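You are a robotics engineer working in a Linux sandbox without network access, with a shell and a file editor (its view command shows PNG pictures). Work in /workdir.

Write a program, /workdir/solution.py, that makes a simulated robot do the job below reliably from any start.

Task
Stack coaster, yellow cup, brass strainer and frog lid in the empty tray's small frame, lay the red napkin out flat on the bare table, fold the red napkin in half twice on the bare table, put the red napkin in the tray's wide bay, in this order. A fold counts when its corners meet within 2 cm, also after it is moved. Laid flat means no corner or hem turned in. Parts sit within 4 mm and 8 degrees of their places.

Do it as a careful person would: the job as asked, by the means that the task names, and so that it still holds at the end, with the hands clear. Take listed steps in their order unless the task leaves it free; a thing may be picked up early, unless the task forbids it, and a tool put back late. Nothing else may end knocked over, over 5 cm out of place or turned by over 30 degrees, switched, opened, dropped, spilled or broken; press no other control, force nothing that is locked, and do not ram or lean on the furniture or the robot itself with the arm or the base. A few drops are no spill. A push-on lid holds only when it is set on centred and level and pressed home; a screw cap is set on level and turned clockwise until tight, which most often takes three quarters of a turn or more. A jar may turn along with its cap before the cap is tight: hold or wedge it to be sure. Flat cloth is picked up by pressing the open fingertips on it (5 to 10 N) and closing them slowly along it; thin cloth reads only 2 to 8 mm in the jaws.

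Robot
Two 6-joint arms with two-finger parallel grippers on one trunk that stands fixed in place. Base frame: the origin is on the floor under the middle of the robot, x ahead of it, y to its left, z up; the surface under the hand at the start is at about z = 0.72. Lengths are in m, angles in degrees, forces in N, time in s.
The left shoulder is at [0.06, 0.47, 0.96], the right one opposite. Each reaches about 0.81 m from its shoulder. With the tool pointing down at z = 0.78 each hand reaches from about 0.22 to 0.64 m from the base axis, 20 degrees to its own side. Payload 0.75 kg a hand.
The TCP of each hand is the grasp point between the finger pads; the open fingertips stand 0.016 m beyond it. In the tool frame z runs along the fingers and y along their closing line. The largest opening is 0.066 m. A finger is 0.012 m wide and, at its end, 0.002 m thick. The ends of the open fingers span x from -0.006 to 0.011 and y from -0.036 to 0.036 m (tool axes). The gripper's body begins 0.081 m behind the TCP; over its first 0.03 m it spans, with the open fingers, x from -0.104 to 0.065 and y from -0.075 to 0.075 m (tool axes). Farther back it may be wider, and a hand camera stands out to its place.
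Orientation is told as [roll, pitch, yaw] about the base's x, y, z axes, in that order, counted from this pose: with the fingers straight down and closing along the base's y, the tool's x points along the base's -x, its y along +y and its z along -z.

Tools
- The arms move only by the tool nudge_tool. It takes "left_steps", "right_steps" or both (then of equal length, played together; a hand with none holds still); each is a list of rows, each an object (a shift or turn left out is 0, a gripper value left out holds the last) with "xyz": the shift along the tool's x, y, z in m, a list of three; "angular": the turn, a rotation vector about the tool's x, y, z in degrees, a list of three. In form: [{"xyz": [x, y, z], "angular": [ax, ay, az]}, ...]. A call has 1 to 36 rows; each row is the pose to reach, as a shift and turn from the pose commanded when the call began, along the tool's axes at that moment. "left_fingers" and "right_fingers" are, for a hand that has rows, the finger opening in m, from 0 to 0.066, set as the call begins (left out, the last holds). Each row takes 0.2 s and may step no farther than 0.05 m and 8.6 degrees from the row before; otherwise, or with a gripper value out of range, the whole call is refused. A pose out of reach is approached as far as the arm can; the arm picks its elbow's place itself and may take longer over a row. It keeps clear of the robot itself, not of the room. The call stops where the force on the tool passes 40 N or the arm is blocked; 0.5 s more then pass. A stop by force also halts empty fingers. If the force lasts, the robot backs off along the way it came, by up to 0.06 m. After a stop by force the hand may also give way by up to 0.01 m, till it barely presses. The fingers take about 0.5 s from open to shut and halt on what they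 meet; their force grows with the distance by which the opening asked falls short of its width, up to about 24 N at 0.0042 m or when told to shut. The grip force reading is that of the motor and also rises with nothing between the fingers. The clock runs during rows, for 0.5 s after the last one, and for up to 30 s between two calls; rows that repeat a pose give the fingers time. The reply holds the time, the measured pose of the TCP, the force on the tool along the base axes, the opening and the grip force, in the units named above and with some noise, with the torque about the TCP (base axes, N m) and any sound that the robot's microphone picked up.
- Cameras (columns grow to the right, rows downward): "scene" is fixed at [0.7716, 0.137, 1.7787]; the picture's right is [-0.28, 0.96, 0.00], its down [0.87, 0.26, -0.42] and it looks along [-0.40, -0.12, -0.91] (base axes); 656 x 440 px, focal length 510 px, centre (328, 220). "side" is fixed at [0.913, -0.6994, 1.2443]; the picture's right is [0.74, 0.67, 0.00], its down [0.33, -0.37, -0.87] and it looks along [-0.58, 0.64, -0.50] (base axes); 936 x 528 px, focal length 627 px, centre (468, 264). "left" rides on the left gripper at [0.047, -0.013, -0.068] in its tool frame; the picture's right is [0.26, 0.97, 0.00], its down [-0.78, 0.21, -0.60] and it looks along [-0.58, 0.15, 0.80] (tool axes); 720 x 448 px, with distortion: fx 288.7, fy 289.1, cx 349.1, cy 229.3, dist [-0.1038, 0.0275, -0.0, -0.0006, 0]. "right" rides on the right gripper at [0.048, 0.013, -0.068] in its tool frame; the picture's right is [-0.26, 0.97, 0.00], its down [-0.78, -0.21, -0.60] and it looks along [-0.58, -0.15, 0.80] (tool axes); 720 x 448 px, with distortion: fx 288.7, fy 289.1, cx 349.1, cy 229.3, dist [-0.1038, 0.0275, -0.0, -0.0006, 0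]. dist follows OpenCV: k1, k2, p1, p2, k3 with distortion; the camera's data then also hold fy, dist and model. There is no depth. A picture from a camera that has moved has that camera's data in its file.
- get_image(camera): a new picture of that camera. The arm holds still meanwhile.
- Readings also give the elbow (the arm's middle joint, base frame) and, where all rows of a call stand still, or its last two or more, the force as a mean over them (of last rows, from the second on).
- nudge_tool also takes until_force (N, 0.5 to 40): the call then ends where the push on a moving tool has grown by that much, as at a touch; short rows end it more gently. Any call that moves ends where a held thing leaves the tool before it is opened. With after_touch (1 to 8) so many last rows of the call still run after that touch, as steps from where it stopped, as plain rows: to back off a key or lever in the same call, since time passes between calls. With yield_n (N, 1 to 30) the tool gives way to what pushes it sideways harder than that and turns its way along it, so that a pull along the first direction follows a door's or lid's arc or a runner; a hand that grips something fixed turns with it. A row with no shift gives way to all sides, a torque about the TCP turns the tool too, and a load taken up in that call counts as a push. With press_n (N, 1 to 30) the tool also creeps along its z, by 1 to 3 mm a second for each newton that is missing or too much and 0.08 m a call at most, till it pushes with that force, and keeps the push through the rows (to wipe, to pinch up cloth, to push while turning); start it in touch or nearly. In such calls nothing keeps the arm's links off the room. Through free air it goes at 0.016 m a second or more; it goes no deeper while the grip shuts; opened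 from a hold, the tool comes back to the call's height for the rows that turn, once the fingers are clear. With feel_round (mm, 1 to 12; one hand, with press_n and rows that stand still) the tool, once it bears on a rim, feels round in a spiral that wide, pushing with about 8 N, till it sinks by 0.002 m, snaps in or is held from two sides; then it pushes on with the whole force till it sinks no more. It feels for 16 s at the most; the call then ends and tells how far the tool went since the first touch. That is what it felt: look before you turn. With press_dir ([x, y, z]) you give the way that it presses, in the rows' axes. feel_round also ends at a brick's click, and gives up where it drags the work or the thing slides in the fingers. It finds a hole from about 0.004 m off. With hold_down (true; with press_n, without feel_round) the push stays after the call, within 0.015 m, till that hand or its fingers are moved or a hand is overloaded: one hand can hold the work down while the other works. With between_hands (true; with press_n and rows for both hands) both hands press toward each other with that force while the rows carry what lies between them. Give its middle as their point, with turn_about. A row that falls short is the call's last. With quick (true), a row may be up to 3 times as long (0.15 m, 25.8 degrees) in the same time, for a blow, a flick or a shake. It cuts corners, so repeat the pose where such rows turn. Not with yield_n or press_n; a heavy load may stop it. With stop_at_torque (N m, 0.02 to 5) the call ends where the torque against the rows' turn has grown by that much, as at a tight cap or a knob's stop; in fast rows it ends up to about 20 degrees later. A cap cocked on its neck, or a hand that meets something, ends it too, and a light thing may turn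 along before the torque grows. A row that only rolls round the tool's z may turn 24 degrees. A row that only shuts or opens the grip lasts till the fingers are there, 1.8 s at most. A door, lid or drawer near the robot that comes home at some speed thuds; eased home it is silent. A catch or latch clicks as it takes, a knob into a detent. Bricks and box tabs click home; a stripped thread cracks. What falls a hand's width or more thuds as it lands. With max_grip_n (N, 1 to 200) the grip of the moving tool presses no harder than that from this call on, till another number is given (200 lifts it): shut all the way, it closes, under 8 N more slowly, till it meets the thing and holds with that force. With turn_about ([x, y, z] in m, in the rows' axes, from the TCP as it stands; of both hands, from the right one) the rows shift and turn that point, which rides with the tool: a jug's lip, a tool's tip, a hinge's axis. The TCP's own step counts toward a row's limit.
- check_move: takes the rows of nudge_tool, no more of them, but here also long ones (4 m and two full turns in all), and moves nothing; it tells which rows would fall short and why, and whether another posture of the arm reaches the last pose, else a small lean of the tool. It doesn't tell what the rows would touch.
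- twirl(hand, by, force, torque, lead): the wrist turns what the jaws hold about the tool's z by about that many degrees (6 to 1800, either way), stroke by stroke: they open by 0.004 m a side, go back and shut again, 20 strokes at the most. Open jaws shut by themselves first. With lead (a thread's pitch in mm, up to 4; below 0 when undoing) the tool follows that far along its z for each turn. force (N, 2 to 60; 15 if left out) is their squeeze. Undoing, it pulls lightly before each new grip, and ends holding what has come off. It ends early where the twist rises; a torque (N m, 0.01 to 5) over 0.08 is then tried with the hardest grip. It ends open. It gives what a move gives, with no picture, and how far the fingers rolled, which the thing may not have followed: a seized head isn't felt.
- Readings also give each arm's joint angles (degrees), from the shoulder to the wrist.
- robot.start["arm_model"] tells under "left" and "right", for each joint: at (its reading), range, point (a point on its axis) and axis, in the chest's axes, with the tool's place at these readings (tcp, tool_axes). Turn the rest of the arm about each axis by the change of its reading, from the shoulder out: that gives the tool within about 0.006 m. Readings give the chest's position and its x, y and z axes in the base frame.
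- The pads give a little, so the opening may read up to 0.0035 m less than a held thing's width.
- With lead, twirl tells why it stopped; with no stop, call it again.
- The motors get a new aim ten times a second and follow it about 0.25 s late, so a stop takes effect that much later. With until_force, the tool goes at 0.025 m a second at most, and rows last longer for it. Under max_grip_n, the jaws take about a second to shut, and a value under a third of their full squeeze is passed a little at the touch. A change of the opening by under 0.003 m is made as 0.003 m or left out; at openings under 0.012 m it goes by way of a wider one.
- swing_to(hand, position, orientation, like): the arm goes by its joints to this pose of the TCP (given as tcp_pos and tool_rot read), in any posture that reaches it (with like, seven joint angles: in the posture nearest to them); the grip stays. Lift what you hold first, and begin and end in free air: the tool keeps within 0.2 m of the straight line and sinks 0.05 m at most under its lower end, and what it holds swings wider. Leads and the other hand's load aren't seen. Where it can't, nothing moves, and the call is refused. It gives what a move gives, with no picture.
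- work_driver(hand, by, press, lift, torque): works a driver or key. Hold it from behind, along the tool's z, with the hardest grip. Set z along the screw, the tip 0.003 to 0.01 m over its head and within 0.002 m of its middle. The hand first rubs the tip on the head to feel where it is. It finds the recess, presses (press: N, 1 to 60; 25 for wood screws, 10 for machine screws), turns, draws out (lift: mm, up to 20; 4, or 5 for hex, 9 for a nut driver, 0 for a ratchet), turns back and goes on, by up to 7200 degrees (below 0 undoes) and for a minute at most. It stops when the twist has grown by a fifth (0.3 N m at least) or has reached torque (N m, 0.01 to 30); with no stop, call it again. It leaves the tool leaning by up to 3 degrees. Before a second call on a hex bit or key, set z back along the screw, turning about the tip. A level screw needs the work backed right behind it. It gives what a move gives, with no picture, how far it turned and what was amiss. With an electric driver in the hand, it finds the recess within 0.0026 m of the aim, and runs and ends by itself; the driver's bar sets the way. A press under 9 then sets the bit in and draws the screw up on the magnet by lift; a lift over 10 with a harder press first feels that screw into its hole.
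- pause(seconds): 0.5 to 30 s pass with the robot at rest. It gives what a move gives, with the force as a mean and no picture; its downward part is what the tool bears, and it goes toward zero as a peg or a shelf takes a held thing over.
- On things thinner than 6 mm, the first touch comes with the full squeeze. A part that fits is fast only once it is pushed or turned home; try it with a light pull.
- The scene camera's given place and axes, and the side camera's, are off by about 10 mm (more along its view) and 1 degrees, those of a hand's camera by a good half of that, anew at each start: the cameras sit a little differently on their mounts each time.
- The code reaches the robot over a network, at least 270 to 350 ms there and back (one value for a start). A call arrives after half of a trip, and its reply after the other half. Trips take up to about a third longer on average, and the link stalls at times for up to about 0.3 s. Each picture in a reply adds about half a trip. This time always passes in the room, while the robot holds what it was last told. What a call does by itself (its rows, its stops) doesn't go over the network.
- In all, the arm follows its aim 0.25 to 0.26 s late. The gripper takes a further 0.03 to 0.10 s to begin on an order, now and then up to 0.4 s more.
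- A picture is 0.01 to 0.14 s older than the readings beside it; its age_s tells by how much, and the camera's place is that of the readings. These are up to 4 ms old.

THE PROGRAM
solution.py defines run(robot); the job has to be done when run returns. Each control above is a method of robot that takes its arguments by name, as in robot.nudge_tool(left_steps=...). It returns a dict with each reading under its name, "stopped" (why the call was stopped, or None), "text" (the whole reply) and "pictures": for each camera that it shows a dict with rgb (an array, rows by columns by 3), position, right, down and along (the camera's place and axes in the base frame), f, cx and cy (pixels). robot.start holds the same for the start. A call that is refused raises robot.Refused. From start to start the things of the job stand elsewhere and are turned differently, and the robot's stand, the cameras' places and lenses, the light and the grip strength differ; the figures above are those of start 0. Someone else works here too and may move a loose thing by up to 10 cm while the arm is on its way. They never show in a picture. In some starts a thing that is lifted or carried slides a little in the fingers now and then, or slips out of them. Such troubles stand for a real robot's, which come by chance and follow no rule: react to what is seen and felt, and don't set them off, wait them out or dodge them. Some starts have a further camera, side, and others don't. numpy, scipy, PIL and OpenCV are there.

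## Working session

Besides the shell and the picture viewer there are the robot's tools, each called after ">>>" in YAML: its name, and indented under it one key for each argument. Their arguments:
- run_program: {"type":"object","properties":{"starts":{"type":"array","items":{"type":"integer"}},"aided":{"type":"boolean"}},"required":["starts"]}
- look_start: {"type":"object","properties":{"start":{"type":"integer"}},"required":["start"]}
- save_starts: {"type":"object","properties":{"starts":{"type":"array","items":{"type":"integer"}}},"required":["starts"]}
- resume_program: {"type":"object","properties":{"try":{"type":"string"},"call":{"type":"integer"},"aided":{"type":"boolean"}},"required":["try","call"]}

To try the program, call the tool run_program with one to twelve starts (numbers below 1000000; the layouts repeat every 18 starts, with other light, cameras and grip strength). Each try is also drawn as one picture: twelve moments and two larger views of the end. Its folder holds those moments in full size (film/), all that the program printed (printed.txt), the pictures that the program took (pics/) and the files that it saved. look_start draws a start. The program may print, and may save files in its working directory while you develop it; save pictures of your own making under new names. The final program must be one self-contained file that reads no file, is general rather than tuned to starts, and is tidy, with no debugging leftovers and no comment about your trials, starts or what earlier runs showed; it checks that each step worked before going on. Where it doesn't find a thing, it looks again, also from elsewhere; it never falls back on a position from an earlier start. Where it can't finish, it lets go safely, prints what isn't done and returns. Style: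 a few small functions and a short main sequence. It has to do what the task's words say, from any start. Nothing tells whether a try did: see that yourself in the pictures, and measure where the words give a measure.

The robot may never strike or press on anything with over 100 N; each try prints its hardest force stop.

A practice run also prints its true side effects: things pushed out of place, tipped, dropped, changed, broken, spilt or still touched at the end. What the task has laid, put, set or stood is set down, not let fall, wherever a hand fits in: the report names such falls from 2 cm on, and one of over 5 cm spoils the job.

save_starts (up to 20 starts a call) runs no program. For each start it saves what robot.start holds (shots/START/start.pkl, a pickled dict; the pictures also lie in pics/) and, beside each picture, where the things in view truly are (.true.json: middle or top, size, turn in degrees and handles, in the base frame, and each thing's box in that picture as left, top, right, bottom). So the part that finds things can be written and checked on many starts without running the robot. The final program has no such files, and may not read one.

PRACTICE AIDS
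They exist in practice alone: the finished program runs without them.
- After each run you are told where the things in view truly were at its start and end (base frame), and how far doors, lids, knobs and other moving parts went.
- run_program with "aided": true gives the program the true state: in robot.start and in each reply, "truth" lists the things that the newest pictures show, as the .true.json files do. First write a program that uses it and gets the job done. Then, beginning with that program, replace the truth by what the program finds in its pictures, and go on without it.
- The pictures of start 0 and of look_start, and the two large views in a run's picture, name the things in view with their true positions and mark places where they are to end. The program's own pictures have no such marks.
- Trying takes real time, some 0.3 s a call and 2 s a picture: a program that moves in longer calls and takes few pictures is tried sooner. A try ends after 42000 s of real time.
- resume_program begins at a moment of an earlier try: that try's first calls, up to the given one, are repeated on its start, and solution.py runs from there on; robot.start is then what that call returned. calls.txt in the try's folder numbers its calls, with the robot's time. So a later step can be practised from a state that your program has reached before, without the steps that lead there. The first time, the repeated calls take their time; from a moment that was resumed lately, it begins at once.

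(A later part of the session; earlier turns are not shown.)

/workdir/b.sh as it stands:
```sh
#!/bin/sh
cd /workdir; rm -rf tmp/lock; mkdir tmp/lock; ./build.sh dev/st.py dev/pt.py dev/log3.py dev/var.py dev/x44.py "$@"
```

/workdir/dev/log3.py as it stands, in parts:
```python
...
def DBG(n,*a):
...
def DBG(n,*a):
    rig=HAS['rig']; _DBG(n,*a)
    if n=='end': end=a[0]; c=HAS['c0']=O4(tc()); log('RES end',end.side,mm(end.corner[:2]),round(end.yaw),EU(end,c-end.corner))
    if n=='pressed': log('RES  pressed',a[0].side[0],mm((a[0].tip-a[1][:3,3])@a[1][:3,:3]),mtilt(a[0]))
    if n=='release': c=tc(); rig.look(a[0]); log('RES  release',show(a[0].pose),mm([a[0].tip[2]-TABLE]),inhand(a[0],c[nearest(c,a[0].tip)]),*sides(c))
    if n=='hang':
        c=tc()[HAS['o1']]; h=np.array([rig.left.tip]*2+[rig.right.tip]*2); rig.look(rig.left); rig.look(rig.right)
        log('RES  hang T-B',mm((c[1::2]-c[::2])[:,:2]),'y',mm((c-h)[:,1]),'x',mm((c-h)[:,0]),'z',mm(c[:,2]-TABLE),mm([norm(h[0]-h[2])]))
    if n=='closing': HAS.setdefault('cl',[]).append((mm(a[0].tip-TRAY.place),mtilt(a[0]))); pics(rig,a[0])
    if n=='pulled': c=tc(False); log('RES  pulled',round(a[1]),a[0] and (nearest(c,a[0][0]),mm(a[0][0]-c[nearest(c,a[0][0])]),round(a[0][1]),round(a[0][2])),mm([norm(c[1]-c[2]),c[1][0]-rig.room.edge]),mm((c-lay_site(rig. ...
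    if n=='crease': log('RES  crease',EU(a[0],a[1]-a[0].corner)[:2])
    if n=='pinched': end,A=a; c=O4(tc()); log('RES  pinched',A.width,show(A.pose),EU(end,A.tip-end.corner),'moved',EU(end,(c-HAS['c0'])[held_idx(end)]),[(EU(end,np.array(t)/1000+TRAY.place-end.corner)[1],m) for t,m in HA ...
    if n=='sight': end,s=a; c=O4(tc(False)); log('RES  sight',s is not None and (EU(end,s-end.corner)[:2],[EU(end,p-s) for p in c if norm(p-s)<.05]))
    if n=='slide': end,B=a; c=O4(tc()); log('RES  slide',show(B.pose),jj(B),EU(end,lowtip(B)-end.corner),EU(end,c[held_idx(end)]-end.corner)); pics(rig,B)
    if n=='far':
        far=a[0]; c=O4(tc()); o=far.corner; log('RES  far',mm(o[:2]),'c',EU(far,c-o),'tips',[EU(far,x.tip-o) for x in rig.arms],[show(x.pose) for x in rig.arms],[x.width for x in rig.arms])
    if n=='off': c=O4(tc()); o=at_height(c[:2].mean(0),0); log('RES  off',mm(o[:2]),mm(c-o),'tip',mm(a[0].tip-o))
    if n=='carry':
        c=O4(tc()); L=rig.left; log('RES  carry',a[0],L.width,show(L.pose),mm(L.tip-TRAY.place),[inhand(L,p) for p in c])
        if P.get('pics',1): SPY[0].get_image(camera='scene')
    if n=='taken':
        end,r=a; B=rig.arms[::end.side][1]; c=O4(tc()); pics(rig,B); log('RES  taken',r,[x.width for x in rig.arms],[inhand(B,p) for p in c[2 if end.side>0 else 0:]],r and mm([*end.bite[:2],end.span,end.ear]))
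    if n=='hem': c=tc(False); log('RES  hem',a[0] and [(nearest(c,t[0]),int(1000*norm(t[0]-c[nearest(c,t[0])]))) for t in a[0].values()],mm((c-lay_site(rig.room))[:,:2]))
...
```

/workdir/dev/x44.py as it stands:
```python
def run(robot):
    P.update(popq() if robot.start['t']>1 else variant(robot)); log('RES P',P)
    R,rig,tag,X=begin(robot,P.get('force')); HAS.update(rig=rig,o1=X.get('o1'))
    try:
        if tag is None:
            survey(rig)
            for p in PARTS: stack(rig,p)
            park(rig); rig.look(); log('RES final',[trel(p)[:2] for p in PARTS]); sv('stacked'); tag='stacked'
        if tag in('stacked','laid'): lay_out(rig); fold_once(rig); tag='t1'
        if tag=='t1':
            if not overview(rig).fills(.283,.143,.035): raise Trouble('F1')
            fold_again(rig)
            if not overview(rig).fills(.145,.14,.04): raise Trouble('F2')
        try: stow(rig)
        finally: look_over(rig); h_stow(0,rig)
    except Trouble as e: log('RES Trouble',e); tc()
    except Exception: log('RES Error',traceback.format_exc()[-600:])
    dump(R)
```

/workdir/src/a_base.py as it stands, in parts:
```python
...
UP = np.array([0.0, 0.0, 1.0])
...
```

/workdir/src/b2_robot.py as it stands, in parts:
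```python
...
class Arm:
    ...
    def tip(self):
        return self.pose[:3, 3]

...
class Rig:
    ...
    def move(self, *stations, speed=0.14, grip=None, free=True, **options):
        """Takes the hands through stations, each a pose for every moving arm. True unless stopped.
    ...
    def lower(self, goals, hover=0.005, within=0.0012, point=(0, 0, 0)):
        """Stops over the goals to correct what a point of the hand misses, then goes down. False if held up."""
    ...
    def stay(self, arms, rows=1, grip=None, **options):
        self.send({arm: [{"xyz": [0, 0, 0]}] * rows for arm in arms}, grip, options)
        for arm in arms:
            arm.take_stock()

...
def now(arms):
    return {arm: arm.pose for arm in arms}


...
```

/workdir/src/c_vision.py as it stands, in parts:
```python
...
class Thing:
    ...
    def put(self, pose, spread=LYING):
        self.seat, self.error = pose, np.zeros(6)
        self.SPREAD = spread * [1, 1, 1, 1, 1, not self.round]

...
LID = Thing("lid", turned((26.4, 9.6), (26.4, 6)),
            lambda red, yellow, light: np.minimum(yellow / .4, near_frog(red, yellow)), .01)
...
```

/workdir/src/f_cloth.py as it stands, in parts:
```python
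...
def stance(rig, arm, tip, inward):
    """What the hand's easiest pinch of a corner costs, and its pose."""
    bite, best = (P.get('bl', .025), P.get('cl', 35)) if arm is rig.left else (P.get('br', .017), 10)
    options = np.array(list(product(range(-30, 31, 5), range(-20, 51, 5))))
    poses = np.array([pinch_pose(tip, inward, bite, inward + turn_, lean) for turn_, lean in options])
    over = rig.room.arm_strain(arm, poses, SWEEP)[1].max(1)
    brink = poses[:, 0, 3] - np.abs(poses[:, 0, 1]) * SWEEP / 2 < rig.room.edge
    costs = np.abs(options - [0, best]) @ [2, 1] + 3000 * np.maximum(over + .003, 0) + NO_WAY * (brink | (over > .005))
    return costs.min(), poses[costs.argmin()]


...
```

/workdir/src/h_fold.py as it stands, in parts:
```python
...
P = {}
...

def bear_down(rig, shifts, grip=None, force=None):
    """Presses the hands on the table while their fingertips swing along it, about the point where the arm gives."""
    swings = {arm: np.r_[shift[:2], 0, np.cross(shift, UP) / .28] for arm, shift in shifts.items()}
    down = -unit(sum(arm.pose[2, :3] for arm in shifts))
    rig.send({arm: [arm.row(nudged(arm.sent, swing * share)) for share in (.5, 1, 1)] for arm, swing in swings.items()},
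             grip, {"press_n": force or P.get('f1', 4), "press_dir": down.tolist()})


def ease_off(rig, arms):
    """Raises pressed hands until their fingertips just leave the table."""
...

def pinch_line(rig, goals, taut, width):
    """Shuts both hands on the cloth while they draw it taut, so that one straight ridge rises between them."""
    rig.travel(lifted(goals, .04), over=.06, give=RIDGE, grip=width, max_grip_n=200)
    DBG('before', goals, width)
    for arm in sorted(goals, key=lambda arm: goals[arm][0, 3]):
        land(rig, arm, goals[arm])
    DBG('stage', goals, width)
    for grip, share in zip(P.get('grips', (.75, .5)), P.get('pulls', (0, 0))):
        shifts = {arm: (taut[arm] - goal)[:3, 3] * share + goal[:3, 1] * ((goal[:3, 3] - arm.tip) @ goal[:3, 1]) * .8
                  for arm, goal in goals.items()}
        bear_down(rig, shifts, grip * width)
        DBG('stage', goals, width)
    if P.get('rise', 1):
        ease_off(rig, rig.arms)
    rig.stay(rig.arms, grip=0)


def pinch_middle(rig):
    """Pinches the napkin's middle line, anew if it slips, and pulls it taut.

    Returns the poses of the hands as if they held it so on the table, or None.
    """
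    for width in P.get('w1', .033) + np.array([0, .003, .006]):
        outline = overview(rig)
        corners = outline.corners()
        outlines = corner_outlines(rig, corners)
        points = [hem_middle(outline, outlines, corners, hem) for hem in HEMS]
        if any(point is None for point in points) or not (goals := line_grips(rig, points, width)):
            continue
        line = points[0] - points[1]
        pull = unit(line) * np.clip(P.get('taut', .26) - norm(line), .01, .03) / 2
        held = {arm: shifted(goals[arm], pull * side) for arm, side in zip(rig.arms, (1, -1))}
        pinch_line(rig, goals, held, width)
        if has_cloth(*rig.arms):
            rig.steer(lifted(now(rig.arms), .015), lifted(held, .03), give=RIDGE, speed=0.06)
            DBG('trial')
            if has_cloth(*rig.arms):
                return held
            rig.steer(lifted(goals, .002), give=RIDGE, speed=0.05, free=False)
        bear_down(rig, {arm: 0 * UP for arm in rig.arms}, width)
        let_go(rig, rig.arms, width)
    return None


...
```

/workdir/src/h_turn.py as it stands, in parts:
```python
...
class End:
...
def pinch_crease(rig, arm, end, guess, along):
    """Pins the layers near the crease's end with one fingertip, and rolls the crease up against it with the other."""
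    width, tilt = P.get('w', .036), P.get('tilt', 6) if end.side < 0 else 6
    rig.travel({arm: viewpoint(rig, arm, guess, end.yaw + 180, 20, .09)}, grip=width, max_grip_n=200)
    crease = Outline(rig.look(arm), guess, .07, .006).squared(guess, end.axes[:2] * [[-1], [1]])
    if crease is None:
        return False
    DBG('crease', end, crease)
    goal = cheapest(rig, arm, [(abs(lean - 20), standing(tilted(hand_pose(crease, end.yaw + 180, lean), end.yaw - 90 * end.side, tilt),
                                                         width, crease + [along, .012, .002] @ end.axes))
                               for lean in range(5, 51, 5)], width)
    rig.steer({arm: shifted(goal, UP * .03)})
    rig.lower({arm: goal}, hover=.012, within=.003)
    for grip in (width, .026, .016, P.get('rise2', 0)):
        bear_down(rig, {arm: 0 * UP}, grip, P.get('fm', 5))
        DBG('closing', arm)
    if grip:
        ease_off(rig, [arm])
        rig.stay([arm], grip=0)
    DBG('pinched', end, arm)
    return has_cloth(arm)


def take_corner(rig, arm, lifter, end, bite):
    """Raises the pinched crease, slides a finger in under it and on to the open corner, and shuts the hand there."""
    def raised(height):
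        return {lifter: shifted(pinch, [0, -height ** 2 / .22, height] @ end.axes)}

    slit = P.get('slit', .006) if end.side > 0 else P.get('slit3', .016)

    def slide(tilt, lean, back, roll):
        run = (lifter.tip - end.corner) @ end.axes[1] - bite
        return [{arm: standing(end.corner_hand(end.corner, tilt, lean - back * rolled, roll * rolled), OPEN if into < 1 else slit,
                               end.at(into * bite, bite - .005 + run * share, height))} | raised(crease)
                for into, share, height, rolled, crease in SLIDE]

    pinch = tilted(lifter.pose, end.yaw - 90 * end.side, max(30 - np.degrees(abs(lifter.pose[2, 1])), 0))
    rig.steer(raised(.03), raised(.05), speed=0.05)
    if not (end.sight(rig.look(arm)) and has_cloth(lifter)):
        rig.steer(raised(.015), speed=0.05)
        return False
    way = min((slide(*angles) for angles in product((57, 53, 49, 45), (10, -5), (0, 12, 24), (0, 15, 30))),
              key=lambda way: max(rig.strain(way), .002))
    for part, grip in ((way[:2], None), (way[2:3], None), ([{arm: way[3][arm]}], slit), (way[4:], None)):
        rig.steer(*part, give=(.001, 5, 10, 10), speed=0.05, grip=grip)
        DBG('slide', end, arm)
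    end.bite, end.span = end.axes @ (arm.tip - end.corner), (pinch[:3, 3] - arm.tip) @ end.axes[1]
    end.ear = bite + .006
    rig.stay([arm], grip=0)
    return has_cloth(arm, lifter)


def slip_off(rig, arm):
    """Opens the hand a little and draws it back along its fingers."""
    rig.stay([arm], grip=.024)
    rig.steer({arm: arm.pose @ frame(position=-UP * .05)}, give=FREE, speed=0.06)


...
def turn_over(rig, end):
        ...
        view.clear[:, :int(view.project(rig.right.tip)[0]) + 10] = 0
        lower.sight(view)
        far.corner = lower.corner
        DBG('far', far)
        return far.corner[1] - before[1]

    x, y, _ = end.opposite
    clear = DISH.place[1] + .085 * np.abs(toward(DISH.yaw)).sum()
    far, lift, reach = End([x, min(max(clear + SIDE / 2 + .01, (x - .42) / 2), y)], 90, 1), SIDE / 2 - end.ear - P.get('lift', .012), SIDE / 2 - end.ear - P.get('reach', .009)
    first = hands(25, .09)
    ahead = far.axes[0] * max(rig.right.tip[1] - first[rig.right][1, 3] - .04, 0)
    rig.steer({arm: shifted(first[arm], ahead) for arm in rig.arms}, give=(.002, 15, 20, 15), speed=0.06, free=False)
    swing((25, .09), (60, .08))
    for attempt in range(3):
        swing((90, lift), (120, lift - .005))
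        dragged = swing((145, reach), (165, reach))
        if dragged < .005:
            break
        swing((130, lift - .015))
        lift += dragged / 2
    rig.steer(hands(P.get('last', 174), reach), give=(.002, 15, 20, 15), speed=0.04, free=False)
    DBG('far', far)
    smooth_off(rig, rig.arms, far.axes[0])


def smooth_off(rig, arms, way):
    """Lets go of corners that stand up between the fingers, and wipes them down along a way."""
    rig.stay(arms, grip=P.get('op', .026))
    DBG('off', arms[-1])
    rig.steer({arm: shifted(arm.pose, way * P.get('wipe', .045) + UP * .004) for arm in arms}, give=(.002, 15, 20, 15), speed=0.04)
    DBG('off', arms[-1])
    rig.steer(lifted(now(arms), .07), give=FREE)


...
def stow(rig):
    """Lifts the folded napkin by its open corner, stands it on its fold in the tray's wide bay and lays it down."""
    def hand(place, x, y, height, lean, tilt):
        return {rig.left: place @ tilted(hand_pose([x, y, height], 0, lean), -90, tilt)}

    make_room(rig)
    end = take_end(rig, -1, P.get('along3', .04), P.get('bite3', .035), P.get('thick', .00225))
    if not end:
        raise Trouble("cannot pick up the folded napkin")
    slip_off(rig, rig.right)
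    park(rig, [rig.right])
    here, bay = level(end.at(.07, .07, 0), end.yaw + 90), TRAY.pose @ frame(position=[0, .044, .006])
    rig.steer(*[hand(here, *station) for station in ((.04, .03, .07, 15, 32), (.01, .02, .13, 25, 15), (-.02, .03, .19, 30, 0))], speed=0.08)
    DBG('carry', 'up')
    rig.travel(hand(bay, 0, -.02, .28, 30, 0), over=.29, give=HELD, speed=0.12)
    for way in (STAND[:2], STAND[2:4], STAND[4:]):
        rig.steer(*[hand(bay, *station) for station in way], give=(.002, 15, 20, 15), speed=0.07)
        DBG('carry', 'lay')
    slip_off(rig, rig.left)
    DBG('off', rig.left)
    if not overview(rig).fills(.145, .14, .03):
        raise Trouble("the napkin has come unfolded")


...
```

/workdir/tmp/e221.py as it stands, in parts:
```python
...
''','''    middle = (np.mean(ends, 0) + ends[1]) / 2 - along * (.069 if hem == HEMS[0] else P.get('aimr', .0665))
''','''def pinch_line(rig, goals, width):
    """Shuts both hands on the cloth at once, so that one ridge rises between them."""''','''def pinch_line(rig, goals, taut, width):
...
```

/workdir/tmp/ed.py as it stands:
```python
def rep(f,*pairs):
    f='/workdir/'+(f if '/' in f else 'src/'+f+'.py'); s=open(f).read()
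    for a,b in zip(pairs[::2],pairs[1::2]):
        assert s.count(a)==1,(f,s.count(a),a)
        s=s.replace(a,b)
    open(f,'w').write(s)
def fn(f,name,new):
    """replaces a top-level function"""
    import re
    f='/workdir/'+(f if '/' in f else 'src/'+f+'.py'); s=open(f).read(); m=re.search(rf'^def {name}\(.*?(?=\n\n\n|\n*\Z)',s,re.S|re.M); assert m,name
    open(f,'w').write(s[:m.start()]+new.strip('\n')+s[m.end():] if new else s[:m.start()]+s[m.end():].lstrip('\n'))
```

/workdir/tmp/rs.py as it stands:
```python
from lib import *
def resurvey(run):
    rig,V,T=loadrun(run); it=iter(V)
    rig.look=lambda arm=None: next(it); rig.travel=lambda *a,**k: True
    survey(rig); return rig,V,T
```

```bash
cd /workdir; for n in 222 223; do for r in runs/${n}_*; do v=$(grep 'RES P' $r/dev.txt | grep -oE "'(f1|w1|rise)': [0-9.]+" | tr -d "' " | sort | tr '\n' ' '); echo "$v ${r#*start} $(grep 'RES' $r/dev.txt | awk '/RES F1/{print; exit} 1' | grep -E 'eased|RES pinch|F1' | sed -e 's/RES *//' -e 's/, /,/g' -e 's/hand.*//' -e 's/T-B//' -e 's/eased//' -e 's/\[0\.0[0-9.,]*\]//'| tr '\n' ' ')" | cut -c1-200; done; done | sort | grep F1; cat dev/var.py
```

```text
f1:3 rise:0  258 pinch [1.7,1.9]  F1 True  left [6,6,7] right [4,13,4] 
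f1:3 rise:0  266 pinch [2.2,2.0]  F1 True  left [4,13,4] right [4,11,11] 
f1:3 rise:0  267 pinch [2.0,3.8]  F1 True  left [1,6,5] right [-9,9,1] 
f1:3 rise:0  269 pinch [1.8,2.2]  F1 True  left [-5,13,3] right [4,14,10] 
f1:8  256  [[1,-2,2],[-1,2,3]]  pinch    [[-1,-2,1],[-1,-1,3]]  pinch [1.8,1.8]  F1 True  left [10,11,2] right [11,14,3] 
f1:8  260  [[1,-1,2],[1,-1,2]]  pinch [1.9,0.0]   [[1,0,2],[1,-1,3]]  pinch [1.5,1.5]  F1 True  left [6,9,5] right [7,10,7] 
f1:8  263  [[-2,-2,1],[0,0,2]]  pinch [1.5,1.9]  F1 True  left [4,12,-1] right [8,11,7] 
f1:8  268  [[-1,-2,1],[-1,0,2]]  pinch [1.7,1.7]  F1 True  left [4,6,9] right [3,9,-1] 
f1:8  270  [[-2,0,1],[0,0,3]]  pinch [1.8,1.6]  F1 True  left [10,5,4] right [5,10,4] 
f1:8  274  [[-1,-2,1],[0,-1,2]]  pinch    [[0,0,3],[1,0,4]]  pinch [1.7,1.7]  F1 True  left [14,6,2] right [7,8,8] 
w1:0.036  252  [[-1,1,2],[-2,0,1]]  pinch [1.7,1.7]  F1 True  left [9,6,5] right [4,6,2] 
w1:0.036  255  [[-2,-2,1],[-1,1,1]]  pinch [1.4,2.0]  F1 True  left [9,9,6] right [6,14,7] 
w1:0.036  262  [[-3,0,2],[-1,1,2]]  pinch [1.8,0.0]   [[-2,2,1],[-3,0,1]]  pinch [2.2,2.1]  F1 True  left [35,-5,5] right [7,-8,2] 
w1:0.036  271  [[-1,0,1],[0,0,3]]  pinch [1.9,1.9]  F1 True  left [-3,-20,3] right [-11,-11,-17] 
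w1:0.036  272  [[-3,-2,2],[-3,0,2]]  pinch [1.6,1.6]  F1 True  left [4,17,3] right [8,19,3] 
w1:0.036  273  [[1,1,3],[0,0,1]]  pinch [1.6,2.1]  F1 True  left [7,8,1] right [6,8,4] 
w1:0.04  253  [[0,-1,1],[0,1,1]]  pinch [1.9,0.0]   [[-1,-1,2],[-1,0,2]]  pinch [1.6,0.0]   [[-1,-1,1],[1,0,2]]  pinch [1.6,1.6]  F1 True  left [5,11,2] right [7,9,6] 
w1:0.04  261  [[-1,-1,2],[1,0,3]]  pinch [1.7,2.0]  F1 True  left [5,5,10] right [-4,20,22] 
w1:0.04  264  [[1,0,3],[1,1,2]]  pinch [1.7,1.7]  F1 True  left [7,6,0] right [9,12,2] 
w1:0.04  265  [[-1,-3,1],[0,-1,5]]  pinch [1.8,0.0]   [[-2,-4,1],[1,0,4]]  pinch [2.0,1.7]  F1 True  left [4,9,10] right [4,12,4] 
w1:0.04  275  [[-1,3,3],[-1,0,1]]  pinch [1.2,1.6]  F1 True  left [38,10,1] right [6,3,0] 
VAR=[dict(f1=8,rise2=.009),dict(f1=3,rise=0,fm=3),dict(w1=.04,rise2=.009,fm=3),dict(w1=.036,grips=(.88,.7,.45),pulls=(.7,.3,0),fm=3)]
def variant(robot):
    for k in range(999):
        try: os.mkdir(f'/workdir/tmp/lock/{k}'); break
        except FileExistsError: pass
    return dict(lay=6,pics=0)|VAR[k%len(VAR)]
```

```bash
cd /workdir; cat src/e_stack.py; grep -h 'RES final' runs/22[1-3]*/dev.txt | sed 's/, /,/g' | cut -c10-130; grep 'RES' runs/223_start265/dev.txt | awk '/RES final/{print; exit} 1' | cut -c1-160
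```

```text
# ---------------------------------------------------------------- the stack

# Height of the fingertips over a part's foot when it is held, and of its foot over the table in the stack.
GRIP = {COASTER: .0038, CUP: .031, STRAINER: .0235, LID: .0035}
SEAT = {COASTER: .006, CUP: .020, STRAINER: .048, LID: .0735}
# How much of a part's outline shows clearly when it sits in its place.
CLEARLY = {COASTER: .62, CUP: .6, STRAINER: .55, LID: .5}
NO_WAY = 1e4


def seat(part):
    """The part's pose in the stack."""
    return TRAY.pose @ frame(position=[0, -.094, SEAT[part]])


def grip_pose(part, place, yaw, lean):
    sine = np.sin(np.radians(lean))
    return hand_pose(place + UP * (GRIP[part] + .007 * abs(sine)) + toward(yaw) * .006 * sine, yaw, lean)


def easiest(rig, arm, part, pose, lean, slack=0, stretch=0):
    """The heading at which the arm grips a part in this pose most easily, and what that costs."""
    outward = heading(pose[:3, 3] - arm.shoulder)
    turns = np.arange(-90, 91, 10) if part.round else np.add.outer([0, 180], [-slack, 0, slack]).ravel()
    yaws = outward + wrap(turns + (0 if part.round else heading(pose[:3, 0]) - outward))
    poses = [shifted(grip_pose(part, pose[:3, 3], yaw, lean), UP * rise) for yaw in yaws for rise in (0, .05)]
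    over = rig.room.arm_strain(arm, np.array(poses), OPEN, stretch)[1].reshape(len(yaws), -1).max(1)
    costs = 3000 * np.maximum(over + .012, 0) + np.abs(yaws - outward) / 10 + NO_WAY * (over > .003)
    costs += 0 if part.round else 2 * np.abs(wrap(turns, 180))
    return costs.min(), yaws[costs.argmin()]


def plan_grip(rig, part, start, goal, stretch=0):
    """The cost, arm, lean and headings of the best grip to take a part up and set it down at the goal."""
    plans = []
    for arm in rig.arms:
        for lean in range(-40, 56 if part is CUP else 46, 5):
            cost, taken = easiest(rig, arm, part, start, lean, 9, stretch)
            more, put = easiest(rig, arm, part, goal, lean)
            plans.append((cost + more + abs(lean - 5) + 20 * (arm is rig.right), arm, lean, taken, put))
    return min(plans, key=lambda plan: plan[0])


def find_again(rig, part):
    """Looks for a part that is not where it was, first with the scene camera, then with the hands'."""
    for view in lookouts(rig, look_over(rig)):
        for pose in find_parts(view, [part], DISH.place - [.25, .1, 0], TRAY.place + [.38, .2, 0]).values():
            stacked = norm((pose - seat(part))[:2, 3]) < .03
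            rise = (SEAT[part] if stacked else .007) * (rig.room.top_near(pose[:3, 3], 0) > TABLE)
            if part.seek([view], shifted(pose, UP * rise), part.LYING / 6) > 0.3:
                return
    raise Trouble(f"cannot find the {part.name}")


def still_there(part, view):
    """Refines a part's place in a picture. False if it is not to be seen near where it was."""
    before = part.pose
    return part.seek([view], before, part.LYING / 6) > 0.25 + 12 * norm(part.place - before[:3, 3])


def holds(arm):
    return 0.046 < arm.width < 0.059


def take(rig, arm, part, yaw, lean):
    """Looks at a part on the way down to it, grips and lifts it. False if it had moved or is not held."""
    for rise in (.1, .02 + part.height):
        pose = shifted(grip_pose(part, part.place, yaw, lean), UP * rise)
        rig.travel({arm: pose if rise < .1 else aimed(pose[:3, 3] - UP * rise, yaw, lean, rise)},
                   over=.13 * (rise == .1), grip=OPEN)
        if part.place[2] < TABLE + .04 and not still_there(part, rig.look(arm)):
            return False
    goal = {arm: grip_pose(part, part.place, yaw, lean)}
    if rig.move(lifted(goal, .025), speed=0.07) and rig.lower(goal, within=.002):
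        rig.stay([arm], grip=0, max_grip_n=22)
    across = level([0, 0, 0], heading(arm.pose[:3, 1]) - 90)
    centred = part.place + across[:3, 1] * ((arm.tip - part.place) @ across[:3, 1])
    part.in_hand = np.linalg.inv(arm.pose) @ shifted(across, centred)
    rig.move(lifted(now([arm]), .025), speed=0.06, grip=None if holds(arm) else OPEN)
    return holds(arm)


def in_hand(rig, arm, part):
    """Measures how the part sits in the fingers."""
    part.put(arm.pose @ part.in_hand, part.LOOSE * (1 if part.round else np.array([1, .3, 1, .2, 1, .3])))
    if part.fit([rig.look(arm)], (24, 16, 10, 6, 4, 3)) > 0.25:
        part.in_hand = np.linalg.inv(arm.pose) @ part.pose


def carry(rig, arm, part, end):
    """Takes the held part to just above the hand's end pose, on the lowest way round or over the other things."""
    def route(aside):
        bend = {arm: shifted(arm.halfway(arm.pose, end), np.cross(unit(end[:3, 3] - arm.tip), UP) * aside)}
        way = [now([arm]), *fill([now([arm]), bend, {arm: end}], 0.02, 12)]
        feet = np.array([(station[arm] @ part.in_hand)[:3, 3] for station in way])
        rises = np.array([min(rig.room.top_near(foot, part.half.max() + .03) - TABLE, .085) for foot in feet]) + .018
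        way, strain = rig.ease([lifted(*pair) for pair in zip(way, TABLE + rises - feet[:, 2])], give)
        return rises.sum() + 100 * max(strain, .002) + (feet[1:, 0].min() < rig.room.edge + .05), way

    give = (0.003, 10, 10, 5)
    rig.steer(*min(map(route, (0, .05, -.05, .1, -.1)), key=lambda option: option[0])[1], give=give, speed=0.12)


def set_down(rig, arm, part, goal, yaw):
    """Carries the held part to its goal and sets it down there. False if it is lost on the way."""
    def hand(rise):
        spin = yaw + 90 - heading((goal @ np.linalg.inv(part.in_hand))[:3, 1])
        spin = spin if part.round else 180 * round(spin / 180)
        return {arm: shifted(goal @ level([0, 0, 0], spin) @ np.linalg.inv(part.in_hand), UP * rise)}

    carry(rig, arm, part, hand(0)[arm])
    clear = rig.room.top_near(goal[:3, 3], 0) - goal[2, 3]
    for rise in (.024, .012):
        if not holds(arm):
            rig.stay([arm], grip=OPEN)
            return False
        rig.move(hand(clear + rise), speed=0.06)
        in_hand(rig, arm, part)
    for attempt in range(3):
        rig.lower(hand(.002 * (part is LID)), min(clear, .003) + .005, .0008, part.in_hand[:3, 3])
        if norm((arm.pose @ part.in_hand - goal)[:2, 3]) < .0014:
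            break
    part.put(arm.pose @ part.in_hand)
    rig.stay([arm], grip=arm.width + .008)
    rig.move(lifted(now([arm]), .02), speed=0.04)
    rig.move(lifted(now([arm]), .03), grip=OPEN)
    return True


def drag(rig, part, goal):
    """Draws a flat part over the table with shut fingertips."""
    arm = rig.left
    touch = unit(at_height(arm.shoulder - part.place, -TABLE)) * .01 + UP * part.hull[:, 2].max()
    outward, places = heading(part.place - arm.shoulder), np.linspace(part.place, goal[:3, 3], 5)
    way, strain = min((rig.ease([{arm: hand_pose(place + touch, outward + side, 30)} for place in places], HELD, 0)
                       for side in (0, 45, 90)), key=lambda way: max(way[1], .002))
    if strain > Room.MARGIN:
        raise Trouble(f"cannot reach the {part.name}")
    rig.travel({arm: way[0][arm] @ frame(position=[.01, 0, -.07])}, grip=OPEN)
    if still_there(part, rig.look(arm)):
        rig.move(lifted(way[0], .02), lifted(way[0], .003), grip=0, speed=0.04)
        rig.press(arm, 4, 4)
        rig.move(*[lifted(station, arm.tip[2] - way[0][arm][2, 3]) for station in way[1:]], speed=0.04, **arm.pressing(4))
        rig.steer(lifted(now([arm]), .04), speed=0.08)


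def bring_nearer(rig, part):
    """Moves a part that no hand can take to the stack to a free spot from which one can."""
    options = []
    for way in range(90, 300, 30):
        for distance in np.arange(.025, .23, .025):
            goal = shifted(part.pose, toward(way) * distance)
            if max(rig.room.top_near(point, .012) for point in apply(goal, part.hull[4::9])) == TABLE:
                cost, *plan = plan_grip(rig, part, part.pose, goal, .018) if part.round else [0]
                options.append((cost + plan_grip(rig, part, goal, seat(part))[0] + 200 * distance, goal, plan))
            elif not part.round:
                break
    cost, goal, plan = min(options, key=lambda option: option[0], default=(NO_WAY, None, None))
    if cost >= NO_WAY:
        raise Trouble(f"cannot reach the {part.name}")
    if part.round:
        shift(rig, part, goal, *plan)
    else:
        drag(rig, part, goal)


def shift(rig, part, goal, arm, lean, taken, put):
    park(rig, [other for other in rig.arms if other is not arm])
    return take(rig, arm, part, taken, lean) and set_down(rig, arm, part, goal, put)


def seated(rig, arm, part, attempt):
    """Measures a part on the stack from two sides, and tells whether it sits in its place."""
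    goal, views = seat(part), []
    outward = heading(goal[:3, 3] - arm.shoulder)
    for side in (-45, 35):
        rig.travel({arm: aimed(goal[:3, 3] + UP * part.height, outward + side, 0, .085)}, over=0)
        views.append(rig.look(arm))
    TRAY.put(TRAY.pose, TRAY.LYING / 4)
    TRAY.fit([view.without(part) for view in views])
    shape, sway = BORE if part is STRAINER else part, .12 if part is CUP else .005
    shape.put(seat(part), np.array([.003, .003, .001, sway, sway, .03]))
    clear = shape.fit(views, (8, 5, 4, 3)) > CLEARLY[part] - .05 * min(attempt, 3)
    centred = norm(shape.error[:2]) < .0028 + .0002 * attempt
    good = clear and centred and norm(shape.error[3:5]) < .056 and abs(shape.error[5]) < .02
    if not good:
        shape.seek(views, seat(part), part.LOOSE * [1, 1, .3, 1, 1, 2])
    part.put(shape.pose)
    return good


def stack(rig, part):
    """Puts one part on the stack."""
    mark(rig.room, *PARTS)
    del rig.room.boxes[part.name]
    for attempt in range(8):
        cost, *plan = plan_grip(rig, part, part.pose, seat(part))
        if cost >= NO_WAY:
            bring_nearer(rig, part)
        if cost >= NO_WAY or not shift(rig, part, seat(part), *plan):
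            find_again(rig, part)
        elif seated(rig, plan[0], part, attempt):
            return mark(rig.room, part)
    raise Trouble(f"the {part.name} does not sit in its place")
 [([0,1,0],0),([-1,0,0],0),([1,0,0],0),([-1,0,1],0)]
 [([1,-1,0],0),([1,-1,0],0),([0,-2,0],0),([0,-1,1],0)]
 [([0,-1,0],0),([1,0,0],0),([0,-1,0],0),([0,-1,1],0)]
 [([1,-1,0],0),([1,-1,0],0),([1,-1,0],0),([1,-1,1],0)]
 [([0,1,0],0),([0,0,0],0),([1,-2,0],0),([1,-2,1],0)]
 [([-1,1,0],0),([-2,0,0],0),([-1,1,0],0),([0,1,1],0)]
 [([-1,-2,0],0),([-1,-2,0],0),([-1,-1,0],0),([-1,0,1],0)]
 [([-2,-1,0],0),([-1,-2,0],0),([-1,-2,0],0),([-1,-2,1],0)]
 [([0,-1,0],0),([1,-1,0],0),([1,0,0],0),([0,0,1],0)]
 [([0,-1,0],0),([0,-2,0],0),([0,0,0],0),([0,0,1],0)]
 [([1,-1,0],0),([0,-2,0],0),([0,0,0],0),([-1,-1,1],0)]
 [([0,-1,0],0),([0,0,0],0),([1,1,0],0),([1,1,1],0)]
 [([1,2,0],0),([1,2,0],0),([0,0,0],0),([1,-1,1],0)]
 [([0,-2,0],0),([1,-2,0],0),([0,-2,0],0),([-1,-2,1],0)]
 [([-1,0,0],0),([0,-1,0],0),([1,-1,0],0),([2,-2,1],0)]
 [([0,-1,0],0),([0,0,0],0),([-1,1,0],0),([-1,1,1],0)]
 [([0,1,0],0),([0,0,0],0),([-1,1,0],0),([0,0,1],0)]
 [([-2,-1,0],0),([-2,-1,0],0),([-1,-1,0],0),([0,-1,1],0)]
 [([-1,0,0],0),([0,0,0],0),([-1,-1,0],0),([-1,0,1],0)]
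 [([-1,-2,0],0),([-1,-2,0],0),([-1,-2,0],0),([-1,-1,1],0)]
 [([0,-1,0],0),([-1,0,0],0),([0,0,0],0),([0,-1,1],0)]
 [([0,-2,0],0),([0,-5,-3],7),([0,-4,-1],7),([0,1,-2],7)]
 [([-1,-1,0],0),([-1,0,0],0),([-2,1,0],0),([-1,2,1],0)]
 [([0,-1,0],0),([0,0,0],0),([-2,0,0],0),([-1,0,1],0)]
 [([0,0,0],0),([1,1,0],0),([0,1,0],0),([0,1,1],0)]
 [([1,-2,0],0),([2,-3,0],0),([0,-3,0],0),([1,-4,1],0)]
 [([1,-2,0],0),([0,-1,0],0),([0,-1,0],0),([0,-2,1],0)]
 [([1,-3,0],4),([0,-2,0],4),([1,-1,-1],4),([0,0,0],4)]
 [([0,-2,0],0),([-1,-2,0],0),([-1,-1,0],0),([-1,-1,1],0)]
 [([0,1,0],0),([0,0,0],0),([0,2,0],0),([-1,1,1],0)]
 [([1,-1,0],0),([0,-1,0],0),([0,-1,0],0),([0,-2,1],0)]
 [([-1,-1,0],0),([-1,-2,0],0),([0,-2,0],0),([0,-3,1],0)]
RES P {'lay': 6, 'pics': 0, 'w1': 0.04, 'rise2': 0.009, 'fm': 3}
RES final [([0, -2, 0], 0), ([0, -5, -3], 7), ([0, -4, -1], 7), ([0, 1, -2], 7)]
```

```bash
cd /workdir; cat tmp/s2.py | head -20; python3 tmp/s2.py 223_start265 130 2>&1 | cut -c1-200 | tail -32
```

```text
from rs import *
import re
run='runs/'+sys.argv[1].replace('_','_start')
rig,V,T=resurvey(run)
for th,n in zip(THINGS,NAMES): print(th.name, ((th.place-np.array(V[0].T[n]['centre']))*1000)[:2].round(1) if n in V[0].T else None,end='; ')
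print()
L=[l for l in open(run+'/dev.txt') if l.startswith('#')]
for v in V:
    if v.n<40 or v.n>int(sys.argv[2]): continue
    prev=[l for l in L if int(l.split()[0][1:])<v.n and ' t=' in l][-1]
    w=re.findall(r'w(0\.\d+)',prev)
    t=np.array(v.T['guest tray']['centre'])+[0,-.094,0]
    print(v.n,v.mount.side[0],w,[(n[:1]+n.split()[-1][:2],((np.array(v.T[n]['centre'])-t)*1000)[:2].round(0).tolist(),round((v.T[n]['foot_top_z'][0]-.72)*1000),v.T[n]['tilt']) for n in list(NAMES)[2:] if norm((np.array(v.T[n]['centre'])-t)[:2])<.04 or n=='brass strainer'])
Traceback (most recent call last):
  File "/workdir/tmp/s2.py", line 4, in <module>
    rig,V,T=resurvey(run)
            ~~~~~~~~^^^^^
  File "/workdir/tmp/rs.py", line 3, in resurvey
    rig,V,T=loadrun(run); it=iter(V)
            ~~~~~~~^^^^^
  File "/workdir/tmp/lib.py", line 30, in loadrun
    start,P=pickle.load(open(run+'/log.pkl','rb')); rig=Rig(Fake(start)); V=[]; T={t['name']:t for t in start.get('truth',[])}
                        ~~~~^^^^^^^^^^^^^^^^^^^^^
FileNotFoundError: [Errno 2] No such file or directory: 'runs/223_startstart265/log.pkl'
```

```bash
cd /workdir; python3 tmp/s2.py 223_265 130 2>&1 | cut -c1-170 | tail -22; cat tmp/s3.py
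```

```text
49 l ['0.066'] [('wco', [2.0, 1.0], 6, 0), ('bst', [133.0, -121.0], 0, 0)]
51 l ['0.066'] [('wco', [2.0, 1.0], 6, 0), ('bst', [133.0, -121.0], 0, 0)]
53 l ['0.066'] [('wco', [2.0, 1.0], 6, 0), ('bst', [133.0, -121.0], 0, 0)]
55 l ['0.066'] [('wco', [2.0, 1.0], 6, 0), ('bst', [133.0, -121.0], 0, 0)]
63 l ['0.0524'] [('wco', [2.0, 1.0], 6, 0), ('ycu', [3.0, 0.0], 52, 1), ('bst', [133.0, -121.0], 0, 0)]
65 l ['0.0524'] [('wco', [2.0, 1.0], 6, 0), ('ycu', [-2.0, 0.0], 36, 3), ('bst', [133.0, -121.0], 0, 0)]
72 l ['0.066'] [('wco', [2.0, 1.0], 6, 0), ('ycu', [1.0, 0.0], 19, 5), ('bst', [133.0, -121.0], 0, 0)]
74 l ['0.066'] [('wco', [2.0, 1.0], 6, 0), ('ycu', [1.0, 0.0], 19, 5), ('bst', [133.0, -121.0], 0, 0)]
76 l ['0.066'] [('wco', [2.0, 1.0], 6, 0), ('ycu', [1.0, 0.0], 19, 5), ('bst', [133.0, -121.0], 0, 0)]
78 l ['0.066'] [('wco', [2.0, 1.0], 6, 0), ('ycu', [1.0, 0.0], 19, 5), ('bst', [133.0, -121.0], 0, 0)]
86 l ['0.0538'] [('wco', [0.0, -1.0], 6, 0), ('ycu', [4.0, -2.0], 49, 5), ('bst', [133.0, -121.0], 0, 0)]
88 l ['0.0538'] [('wco', [0.0, -1.0], 6, 0), ('ycu', [-3.0, 1.0], 33, 4), ('bst', [133.0, -121.0], 0, 0)]
98 l ['0.0657'] [('wco', [0.0, -1.0], 6, 0), ('ycu', [-1.0, -1.0], 20, 0), ('bst', [133.0, -121.0], 0, 0)]
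100 l ['0.0657'] [('wco', [0.0, -1.0], 6, 0), ('ycu', [-1.0, -1.0], 20, 0), ('bst', [133.0, -121.0], 0, 0)]
102 l ['0.0657'] [('wco', [0.0, -1.0], 6, 0), ('ycu', [-1.0, -1.0], 20, 0), ('bst', [133.0, -121.0], 0, 0)]
104 l ['0.0657'] [('wco', [0.0, -1.0], 6, 0), ('ycu', [-1.0, -1.0], 20, 0), ('bst', [133.0, -121.0], 0, 0)]
112 l ['0.0501'] [('wco', [0.0, -1.0], 6, 0), ('ycu', [-1.0, -1.0], 20, 0), ('bst', [1.0, -1.0], 98, 1)]
114 l ['0.0501'] [('wco', [0.0, -1.0], 6, 0), ('ycu', [-1.0, -1.0], 20, 0), ('bst', [1.0, -1.0], 84, 2)]
124 l ['0.066'] [('wco', [0.0, -1.0], 6, 0), ('ycu', [-1.0, 0.0], 20, 0), ('bst', [-1.0, 0.0], 48, 0)]
126 l ['0.066'] [('wco', [0.0, -1.0], 6, 0), ('ycu', [-1.0, 0.0], 20, 0), ('bst', [-1.0, 0.0], 48, 0)]
128 l ['0.066'] [('wco', [0.0, -1.0], 6, 0), ('ycu', [-1.0, 0.0], 20, 0), ('bst', [-1.0, 0.0], 48, 0)]
130 l ['0.066'] [('wco', [0.0, -1.0], 6, 0), ('ycu', [-1.0, 0.0], 20, 0), ('bst', [-1.0, 0.0], 48, 0)]
from rs import *
run='runs/'+sys.argv[1].replace('_','_start')
rig,V,T=resurvey(run); N={v.n:v for v in V}
part=eval(sys.argv[2]); ims=[]
for a in map(int,sys.argv[3:]):
    views=[N[a],N[a+2]]
    TRAY.put(TRAY.pose, TRAY.LYING / 4); part.put(seat(part))
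    TRAY.fit([view.without(part) for view in views])
    shape, sway = BORE if part is STRAINER else part, .12 if part is CUP else .005
    shape.put(seat(part), np.array([.003, .003, .001, sway, sway, .03]))
    print(a,shape.fit(views, (8, 5, 4, 3)),shape.error*1000)
    ims+=[draw(v,[shape,TRAY]) for v in views]
cv2.imwrite('tmp/v.png',np.hstack(ims[:2]))
```

```bash
cd /workdir; python3 tmp/s2.py 223_265 175 2>&1 | cut -c1-170 | tail -12 | sed 's/, /,/g'; grep -E '^#1(3[1-9]|4[0-9]|5[0-5]) ' runs/223_start265/dev.txt | cut -c1-170
```

```text
124 l ['0.066'] [('wco',[0.0,-1.0],6,0),('ycu',[-1.0,0.0],20,0),('bst',[-1.0,0.0],48,0)]
126 l ['0.066'] [('wco',[0.0,-1.0],6,0),('ycu',[-1.0,0.0],20,0),('bst',[-1.0,0.0],48,0)]
128 l ['0.066'] [('wco',[0.0,-1.0],6,0),('ycu',[-1.0,0.0],20,0),('bst',[-1.0,0.0],48,0)]
130 l ['0.066'] [('wco',[0.0,-1.0],6,0),('ycu',[-1.0,0.0],20,0),('bst',[-1.0,0.0],48,0)]
138 l ['0.0502'] [('wco',[0.0,-1.0],6,0),('ycu',[-1.0,0.0],20,0),('bst',[-1.0,0.0],48,0),('fli',[1.0,1.0],107,1)]
140 l ['0.0502'] [('wco',[0.0,-1.0],6,0),('ycu',[-1.0,0.0],20,0),('bst',[-1.0,0.0],48,0),('fli',[0.0,1.0],91,2)]
157 l ['0.066'] [('wco',[0.0,-2.0],6,0),('ycu',[0.0,-5.0],17,7),('bst',[0.0,-4.0],47,7),('fli',[0.0,1.0],71,7)]
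159 l ['0.066'] [('wco',[0.0,-2.0],6,0),('ycu',[0.0,-5.0],17,7),('bst',[0.0,-4.0],47,7),('fli',[0.0,1.0],71,7)]
161 s ['0.066'] [('wco',[0.0,-2.0],6,0),('ycu',[0.0,-5.0],17,7),('bst',[0.0,-4.0],47,7),('fli',[0.0,1.0],71,7)]
163 s ['0.066','0.066'] [('wco',[0.0,-2.0],6,0),('ycu',[0.0,-5.0],17,7),('bst',[0.0,-4.0],47,7),('fli',[0.0,1.0],71,7)]
164 s ['0.066','0.066'] [('wco',[0.0,-2.0],6,0),('ycu',[0.0,-5.0],17,7),('bst',[0.0,-4.0],47,7),('fli',[0.0,1.0],71,7)]
166 r ['0.0605'] [('wco',[0.0,-2.0],6,0),('ycu',[0.0,-5.0],17,7),('bst',[0.0,-4.0],47,7),('fli',[0.0,1.0],71,7)]
#131 t=238.2 rt=226 1 {} l:[0.6154, 0.3515, 0.763][2.3, -4.3, -54.1] F[4.3, -1.2, 2.0] w0.066  
#132 t=239.6 rt=227 3 {} l:[0.6154, 0.3503, 0.7455][2.1, -4.1, -54.2] F[-11.0, 2.9, 3.5] w0.066  
#133 t=240.8 rt=228 2 {} l:[0.6145, 0.3494, 0.7373][2.0, -4.0, -54.3] F[-0.5, 0.1, 3.0] w0.066  
#134 t=242.5 rt=229 1 {'max_grip_n': 22, 'left_fingers': 0.0} l:[0.6151, 0.3499, 0.7365][2.3, -4.0, -54.3] F[-2.1, 0.6, 3.5] w0.0502  ['left_mean force: [-0.42, -0.26, 3.
#135 t=244.0 rt=232 3 {} l:[0.614, 0.3497, 0.7565][2.1, -3.9, -54.3] F[13.8, -2.9, -6.6] w0.0502  
#136 t=249.1 rt=239 17 {} l:[0.3878, 0.3224, 0.8425][2.1, -6.7, -17.4] F[7.6, -4.2, -3.7] w0.0502  
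#137 t=250.1 rt=240 1 {} l:[0.3878, 0.3242, 0.8449][1.9, -6.1, -16.9] F[-0.1, -0.4, -6.5] w0.0502  
#138 pic {'camera': 'left'}
#139 t=251.9 rt=243 2 {} l:[0.3864, 0.3239, 0.8293][-0.3, -4.3, -17.1] F[-3.7, 2.6, 1.4] w0.0502  
#140 pic {'camera': 'left'}
#141 t=253.6 rt=245 2 {} l:[0.3861, 0.3233, 0.8183][-4.1, -3.4, -16.8] F[1.3, -0.3, 8.1] w0.0502  
#142 t=255.1 rt=247 3 {} l:[0.3928, 0.3272, 0.8173][-4.6, -4.6, -16.1] F[-1.0, 4.2, 21.1] w0.0502  
#143 t=256.1 rt=249 1 {} l:[0.3874, 0.3219, 0.8187][-4.8, -4.0, -17.2] F[5.6, -2.7, -3.1] w0.0502  
#144 t=257.3 rt=251 1 {} l:[0.3865, 0.3225, 0.8186][-4.7, -3.7, -16.7] F[7.1, -2.1, -2.3] w0.0502  
#145 t=258.6 rt=252 1 {} l:[0.3852, 0.3248, 0.8181][-4.3, -3.6, -16.8] F[5.3, -1.8, -1.6] w0.0502  
#146 t=259.7 rt=254 1 {} l:[0.3873, 0.3237, 0.8177][-4.4, -3.5, -16.8] F[-5.4, 2.4, 4.8] w0.0502  
#147 t=260.8 rt=255 1 {} l:[0.3856, 0.3238, 0.8182][-4.5, -3.5, -16.7] F[7.4, -2.4, 0.4] w0.0502  
#148 t=262.2 rt=258 3 {} l:[0.3904, 0.3282, 0.8164][-4.3, -4.5, -16.3] F[-5.0, 4.6, 22.9] w0.0502  
#149 t=263.3 rt=259 1 {} l:[0.3879, 0.3248, 0.8177][-4.6, -3.9, -16.7] F[-1.3, 0.7, -1.7] w0.0502  
#150 t=264.3 rt=261 1 {} l:[0.3876, 0.3229, 0.8183][-4.7, -3.9, -16.9] F[-0.1, 0.8, -2.2] w0.0502  
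#151 t=265.3 rt=262 1 {} l:[0.3862, 0.3229, 0.8179][-4.1, -3.7, -16.9] F[6.6, -2.7, -0.5] w0.0502  
#152 t=266.7 rt=265 3 {} l:[0.3901, 0.3281, 0.8161][-4.5, -4.1, -16.5] F[0.0, 3.2, 23.8] w0.0502  
#153 t=267.9 rt=267 1 {'left_fingers': 0.0582} l:[0.391, 0.334, 0.8124][-4.1, -3.6, -16.1] F[3.7, 5.6, 16.7] w0.0589  ['left_mean force: [1.63, 4.85, 18.93]', 'right_mean
#154 t=269.4 rt=269 3 {} l:[0.383, 0.3247, 0.8264][-4.3, -2.6, -16.8] F[-0.2, 0.5, -4.9] w0.0582  
#155 t=270.6 rt=270 2 {'left_fingers': 0.066} l:[0.3837, 0.3253, 0.8558][-4.2, -3.0, -16.3] F[-0.2, 0.6, -5.5] w0.066  
```

```bash
cd /workdir/tmp; cat > e224.py <<'E'
from ed import *
rep('e_stack','''    part.put(arm.pose @ part.in_hand)
    rig.stay([arm], grip=arm.width + .008)''','''    part.put(arm.pose @ part.in_hand)
    if arm.tip[2] > end[arm][2, 3] + .0025:
        rig.move(now([arm]))
    rig.stay([arm], grip=arm.width + .008)''',
'''        rig.lower(hand(.002 * (part is LID)), min(clear''','''        rig.lower(end := hand(.002 * (part is LID)), min(clear''')
rep('f_cloth',"P.get('br', .017)","P.get('br', .0195)")
rep('h_fold',"force=None","force=8","force or P.get('f1', 4)","force",
"for width in P.get('w1', .033) + np.array([0, .003, .006]):","for width in (.033, .036, .036, .039, .039):",
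'''    for grip, share in zip(P.get('grips', (.75, .5)), P.get('pulls', (0, 0))):
        shifts = {arm: (taut[arm] - goal)[:3, 3] * share + goal[:3, 1] * ((goal[:3, 3] - arm.tip) @ goal[:3, 1]) * .8
                  for arm, goal in goals.items()}
        bear_down(rig, shifts, grip * width)
''','''    for share in P.get('grips', (.75, .5)):
        shifts = {arm: goal[:3, 1] * ((goal[:3, 3] - arm.tip) @ goal[:3, 1]) * .8 for arm, goal in goals.items()}
        bear_down(rig, shifts, share * width)
''','''    if P.get('rise', 1):
        ease_off(rig, rig.arms)
''','''    ease_off(rig, rig.arms)
''','def pinch_line(rig, goals, taut, width):','def pinch_line(rig, goals, width):','pinch_line(rig, goals, held, width)','pinch_line(rig, goals, width)',
'Shuts both hands on the cloth while they draw it taut, so that','Shuts both hands on the cloth, so that',"P.get('taut', .26)",".26")
rep('h_turn',
"width, tilt = P.get('w', .036), P.get('tilt', 6) if end.side < 0 else 6","width, tilt = P.get('w', .036), 6",
"[along, .012, .002]","[along, P.get('edge', .012), .002]",
'''    for grip in (width, .026, .016, P.get('rise2', 0)):
        bear_down(rig, {arm: 0 * UP}, grip, P.get('fm', 5))
        DBG('closing', arm)
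    if grip:
        ease_off(rig, [arm])
        rig.stay([arm], grip=0)
''','''    for grip in np.linspace(width, .009, 4):
        behind = (arm.tip - goal[:3, 3]) @ end.axes[1] + P.get('follow', 0) * (width - grip) / 2
        bear_down(rig, {arm: -end.axes[1] * behind * (grip < width)}, grip, P.get('fm', 5))
        DBG('closing', arm)
    ease_off(rig, [arm])
    rig.stay([arm], grip=0)
''',
"run = (lifter.tip - end.corner) @ end.axes[1] - bite","run = (lifter.tip - end.corner) @ end.axes[1] - inset - .005",
"bite - .005 + run * share","inset + run * share",
"    slit = P.get('slit', .006) if end.side > 0 else P.get('slit3', .016)","    inset, slit = (.024, P.get('slit', .006)) if end.side > 0 else (.03, P.get('slit3', .016))",
"position=-UP * .05)","position=-UP * .065)",
"P.get('lift', .012)","P.get('lift', .0105)","P.get('reach', .009)","P.get('reach', .007)",
"smooth_off(rig, rig.arms, far.axes[0])","smooth_off(rig, rig.arms, far.axes[0] * (end.ear + P.get('wipe', .025)))","way * P.get('wipe', .045) + UP","way + UP",
"P.get('along3', .04), P.get('bite3', .035), P.get('thick', .00225)","P.get('along3', .045), P.get('bite3', .05), 0")
E
python3 e224.py; cd ..; sed -i "s/pics(rig,B); log('RES  taken'/SPY[0].get_image(camera=rig.arms[::end.side][0].side); log('RES  taken'/" dev/log3.py
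sed -i '1s/.*/VAR=[dict(bite2=.037),dict(w=.03,edge=.009,follow=.6,slit=.016),dict(w=.026,edge=.008,follow=.9,bite2=.037,slit=.016),dict(edge=.018,follow=.9)]/' dev/var.py; ./b.sh; python3 -c "import solution"
```

```text
2230 solution.py
```

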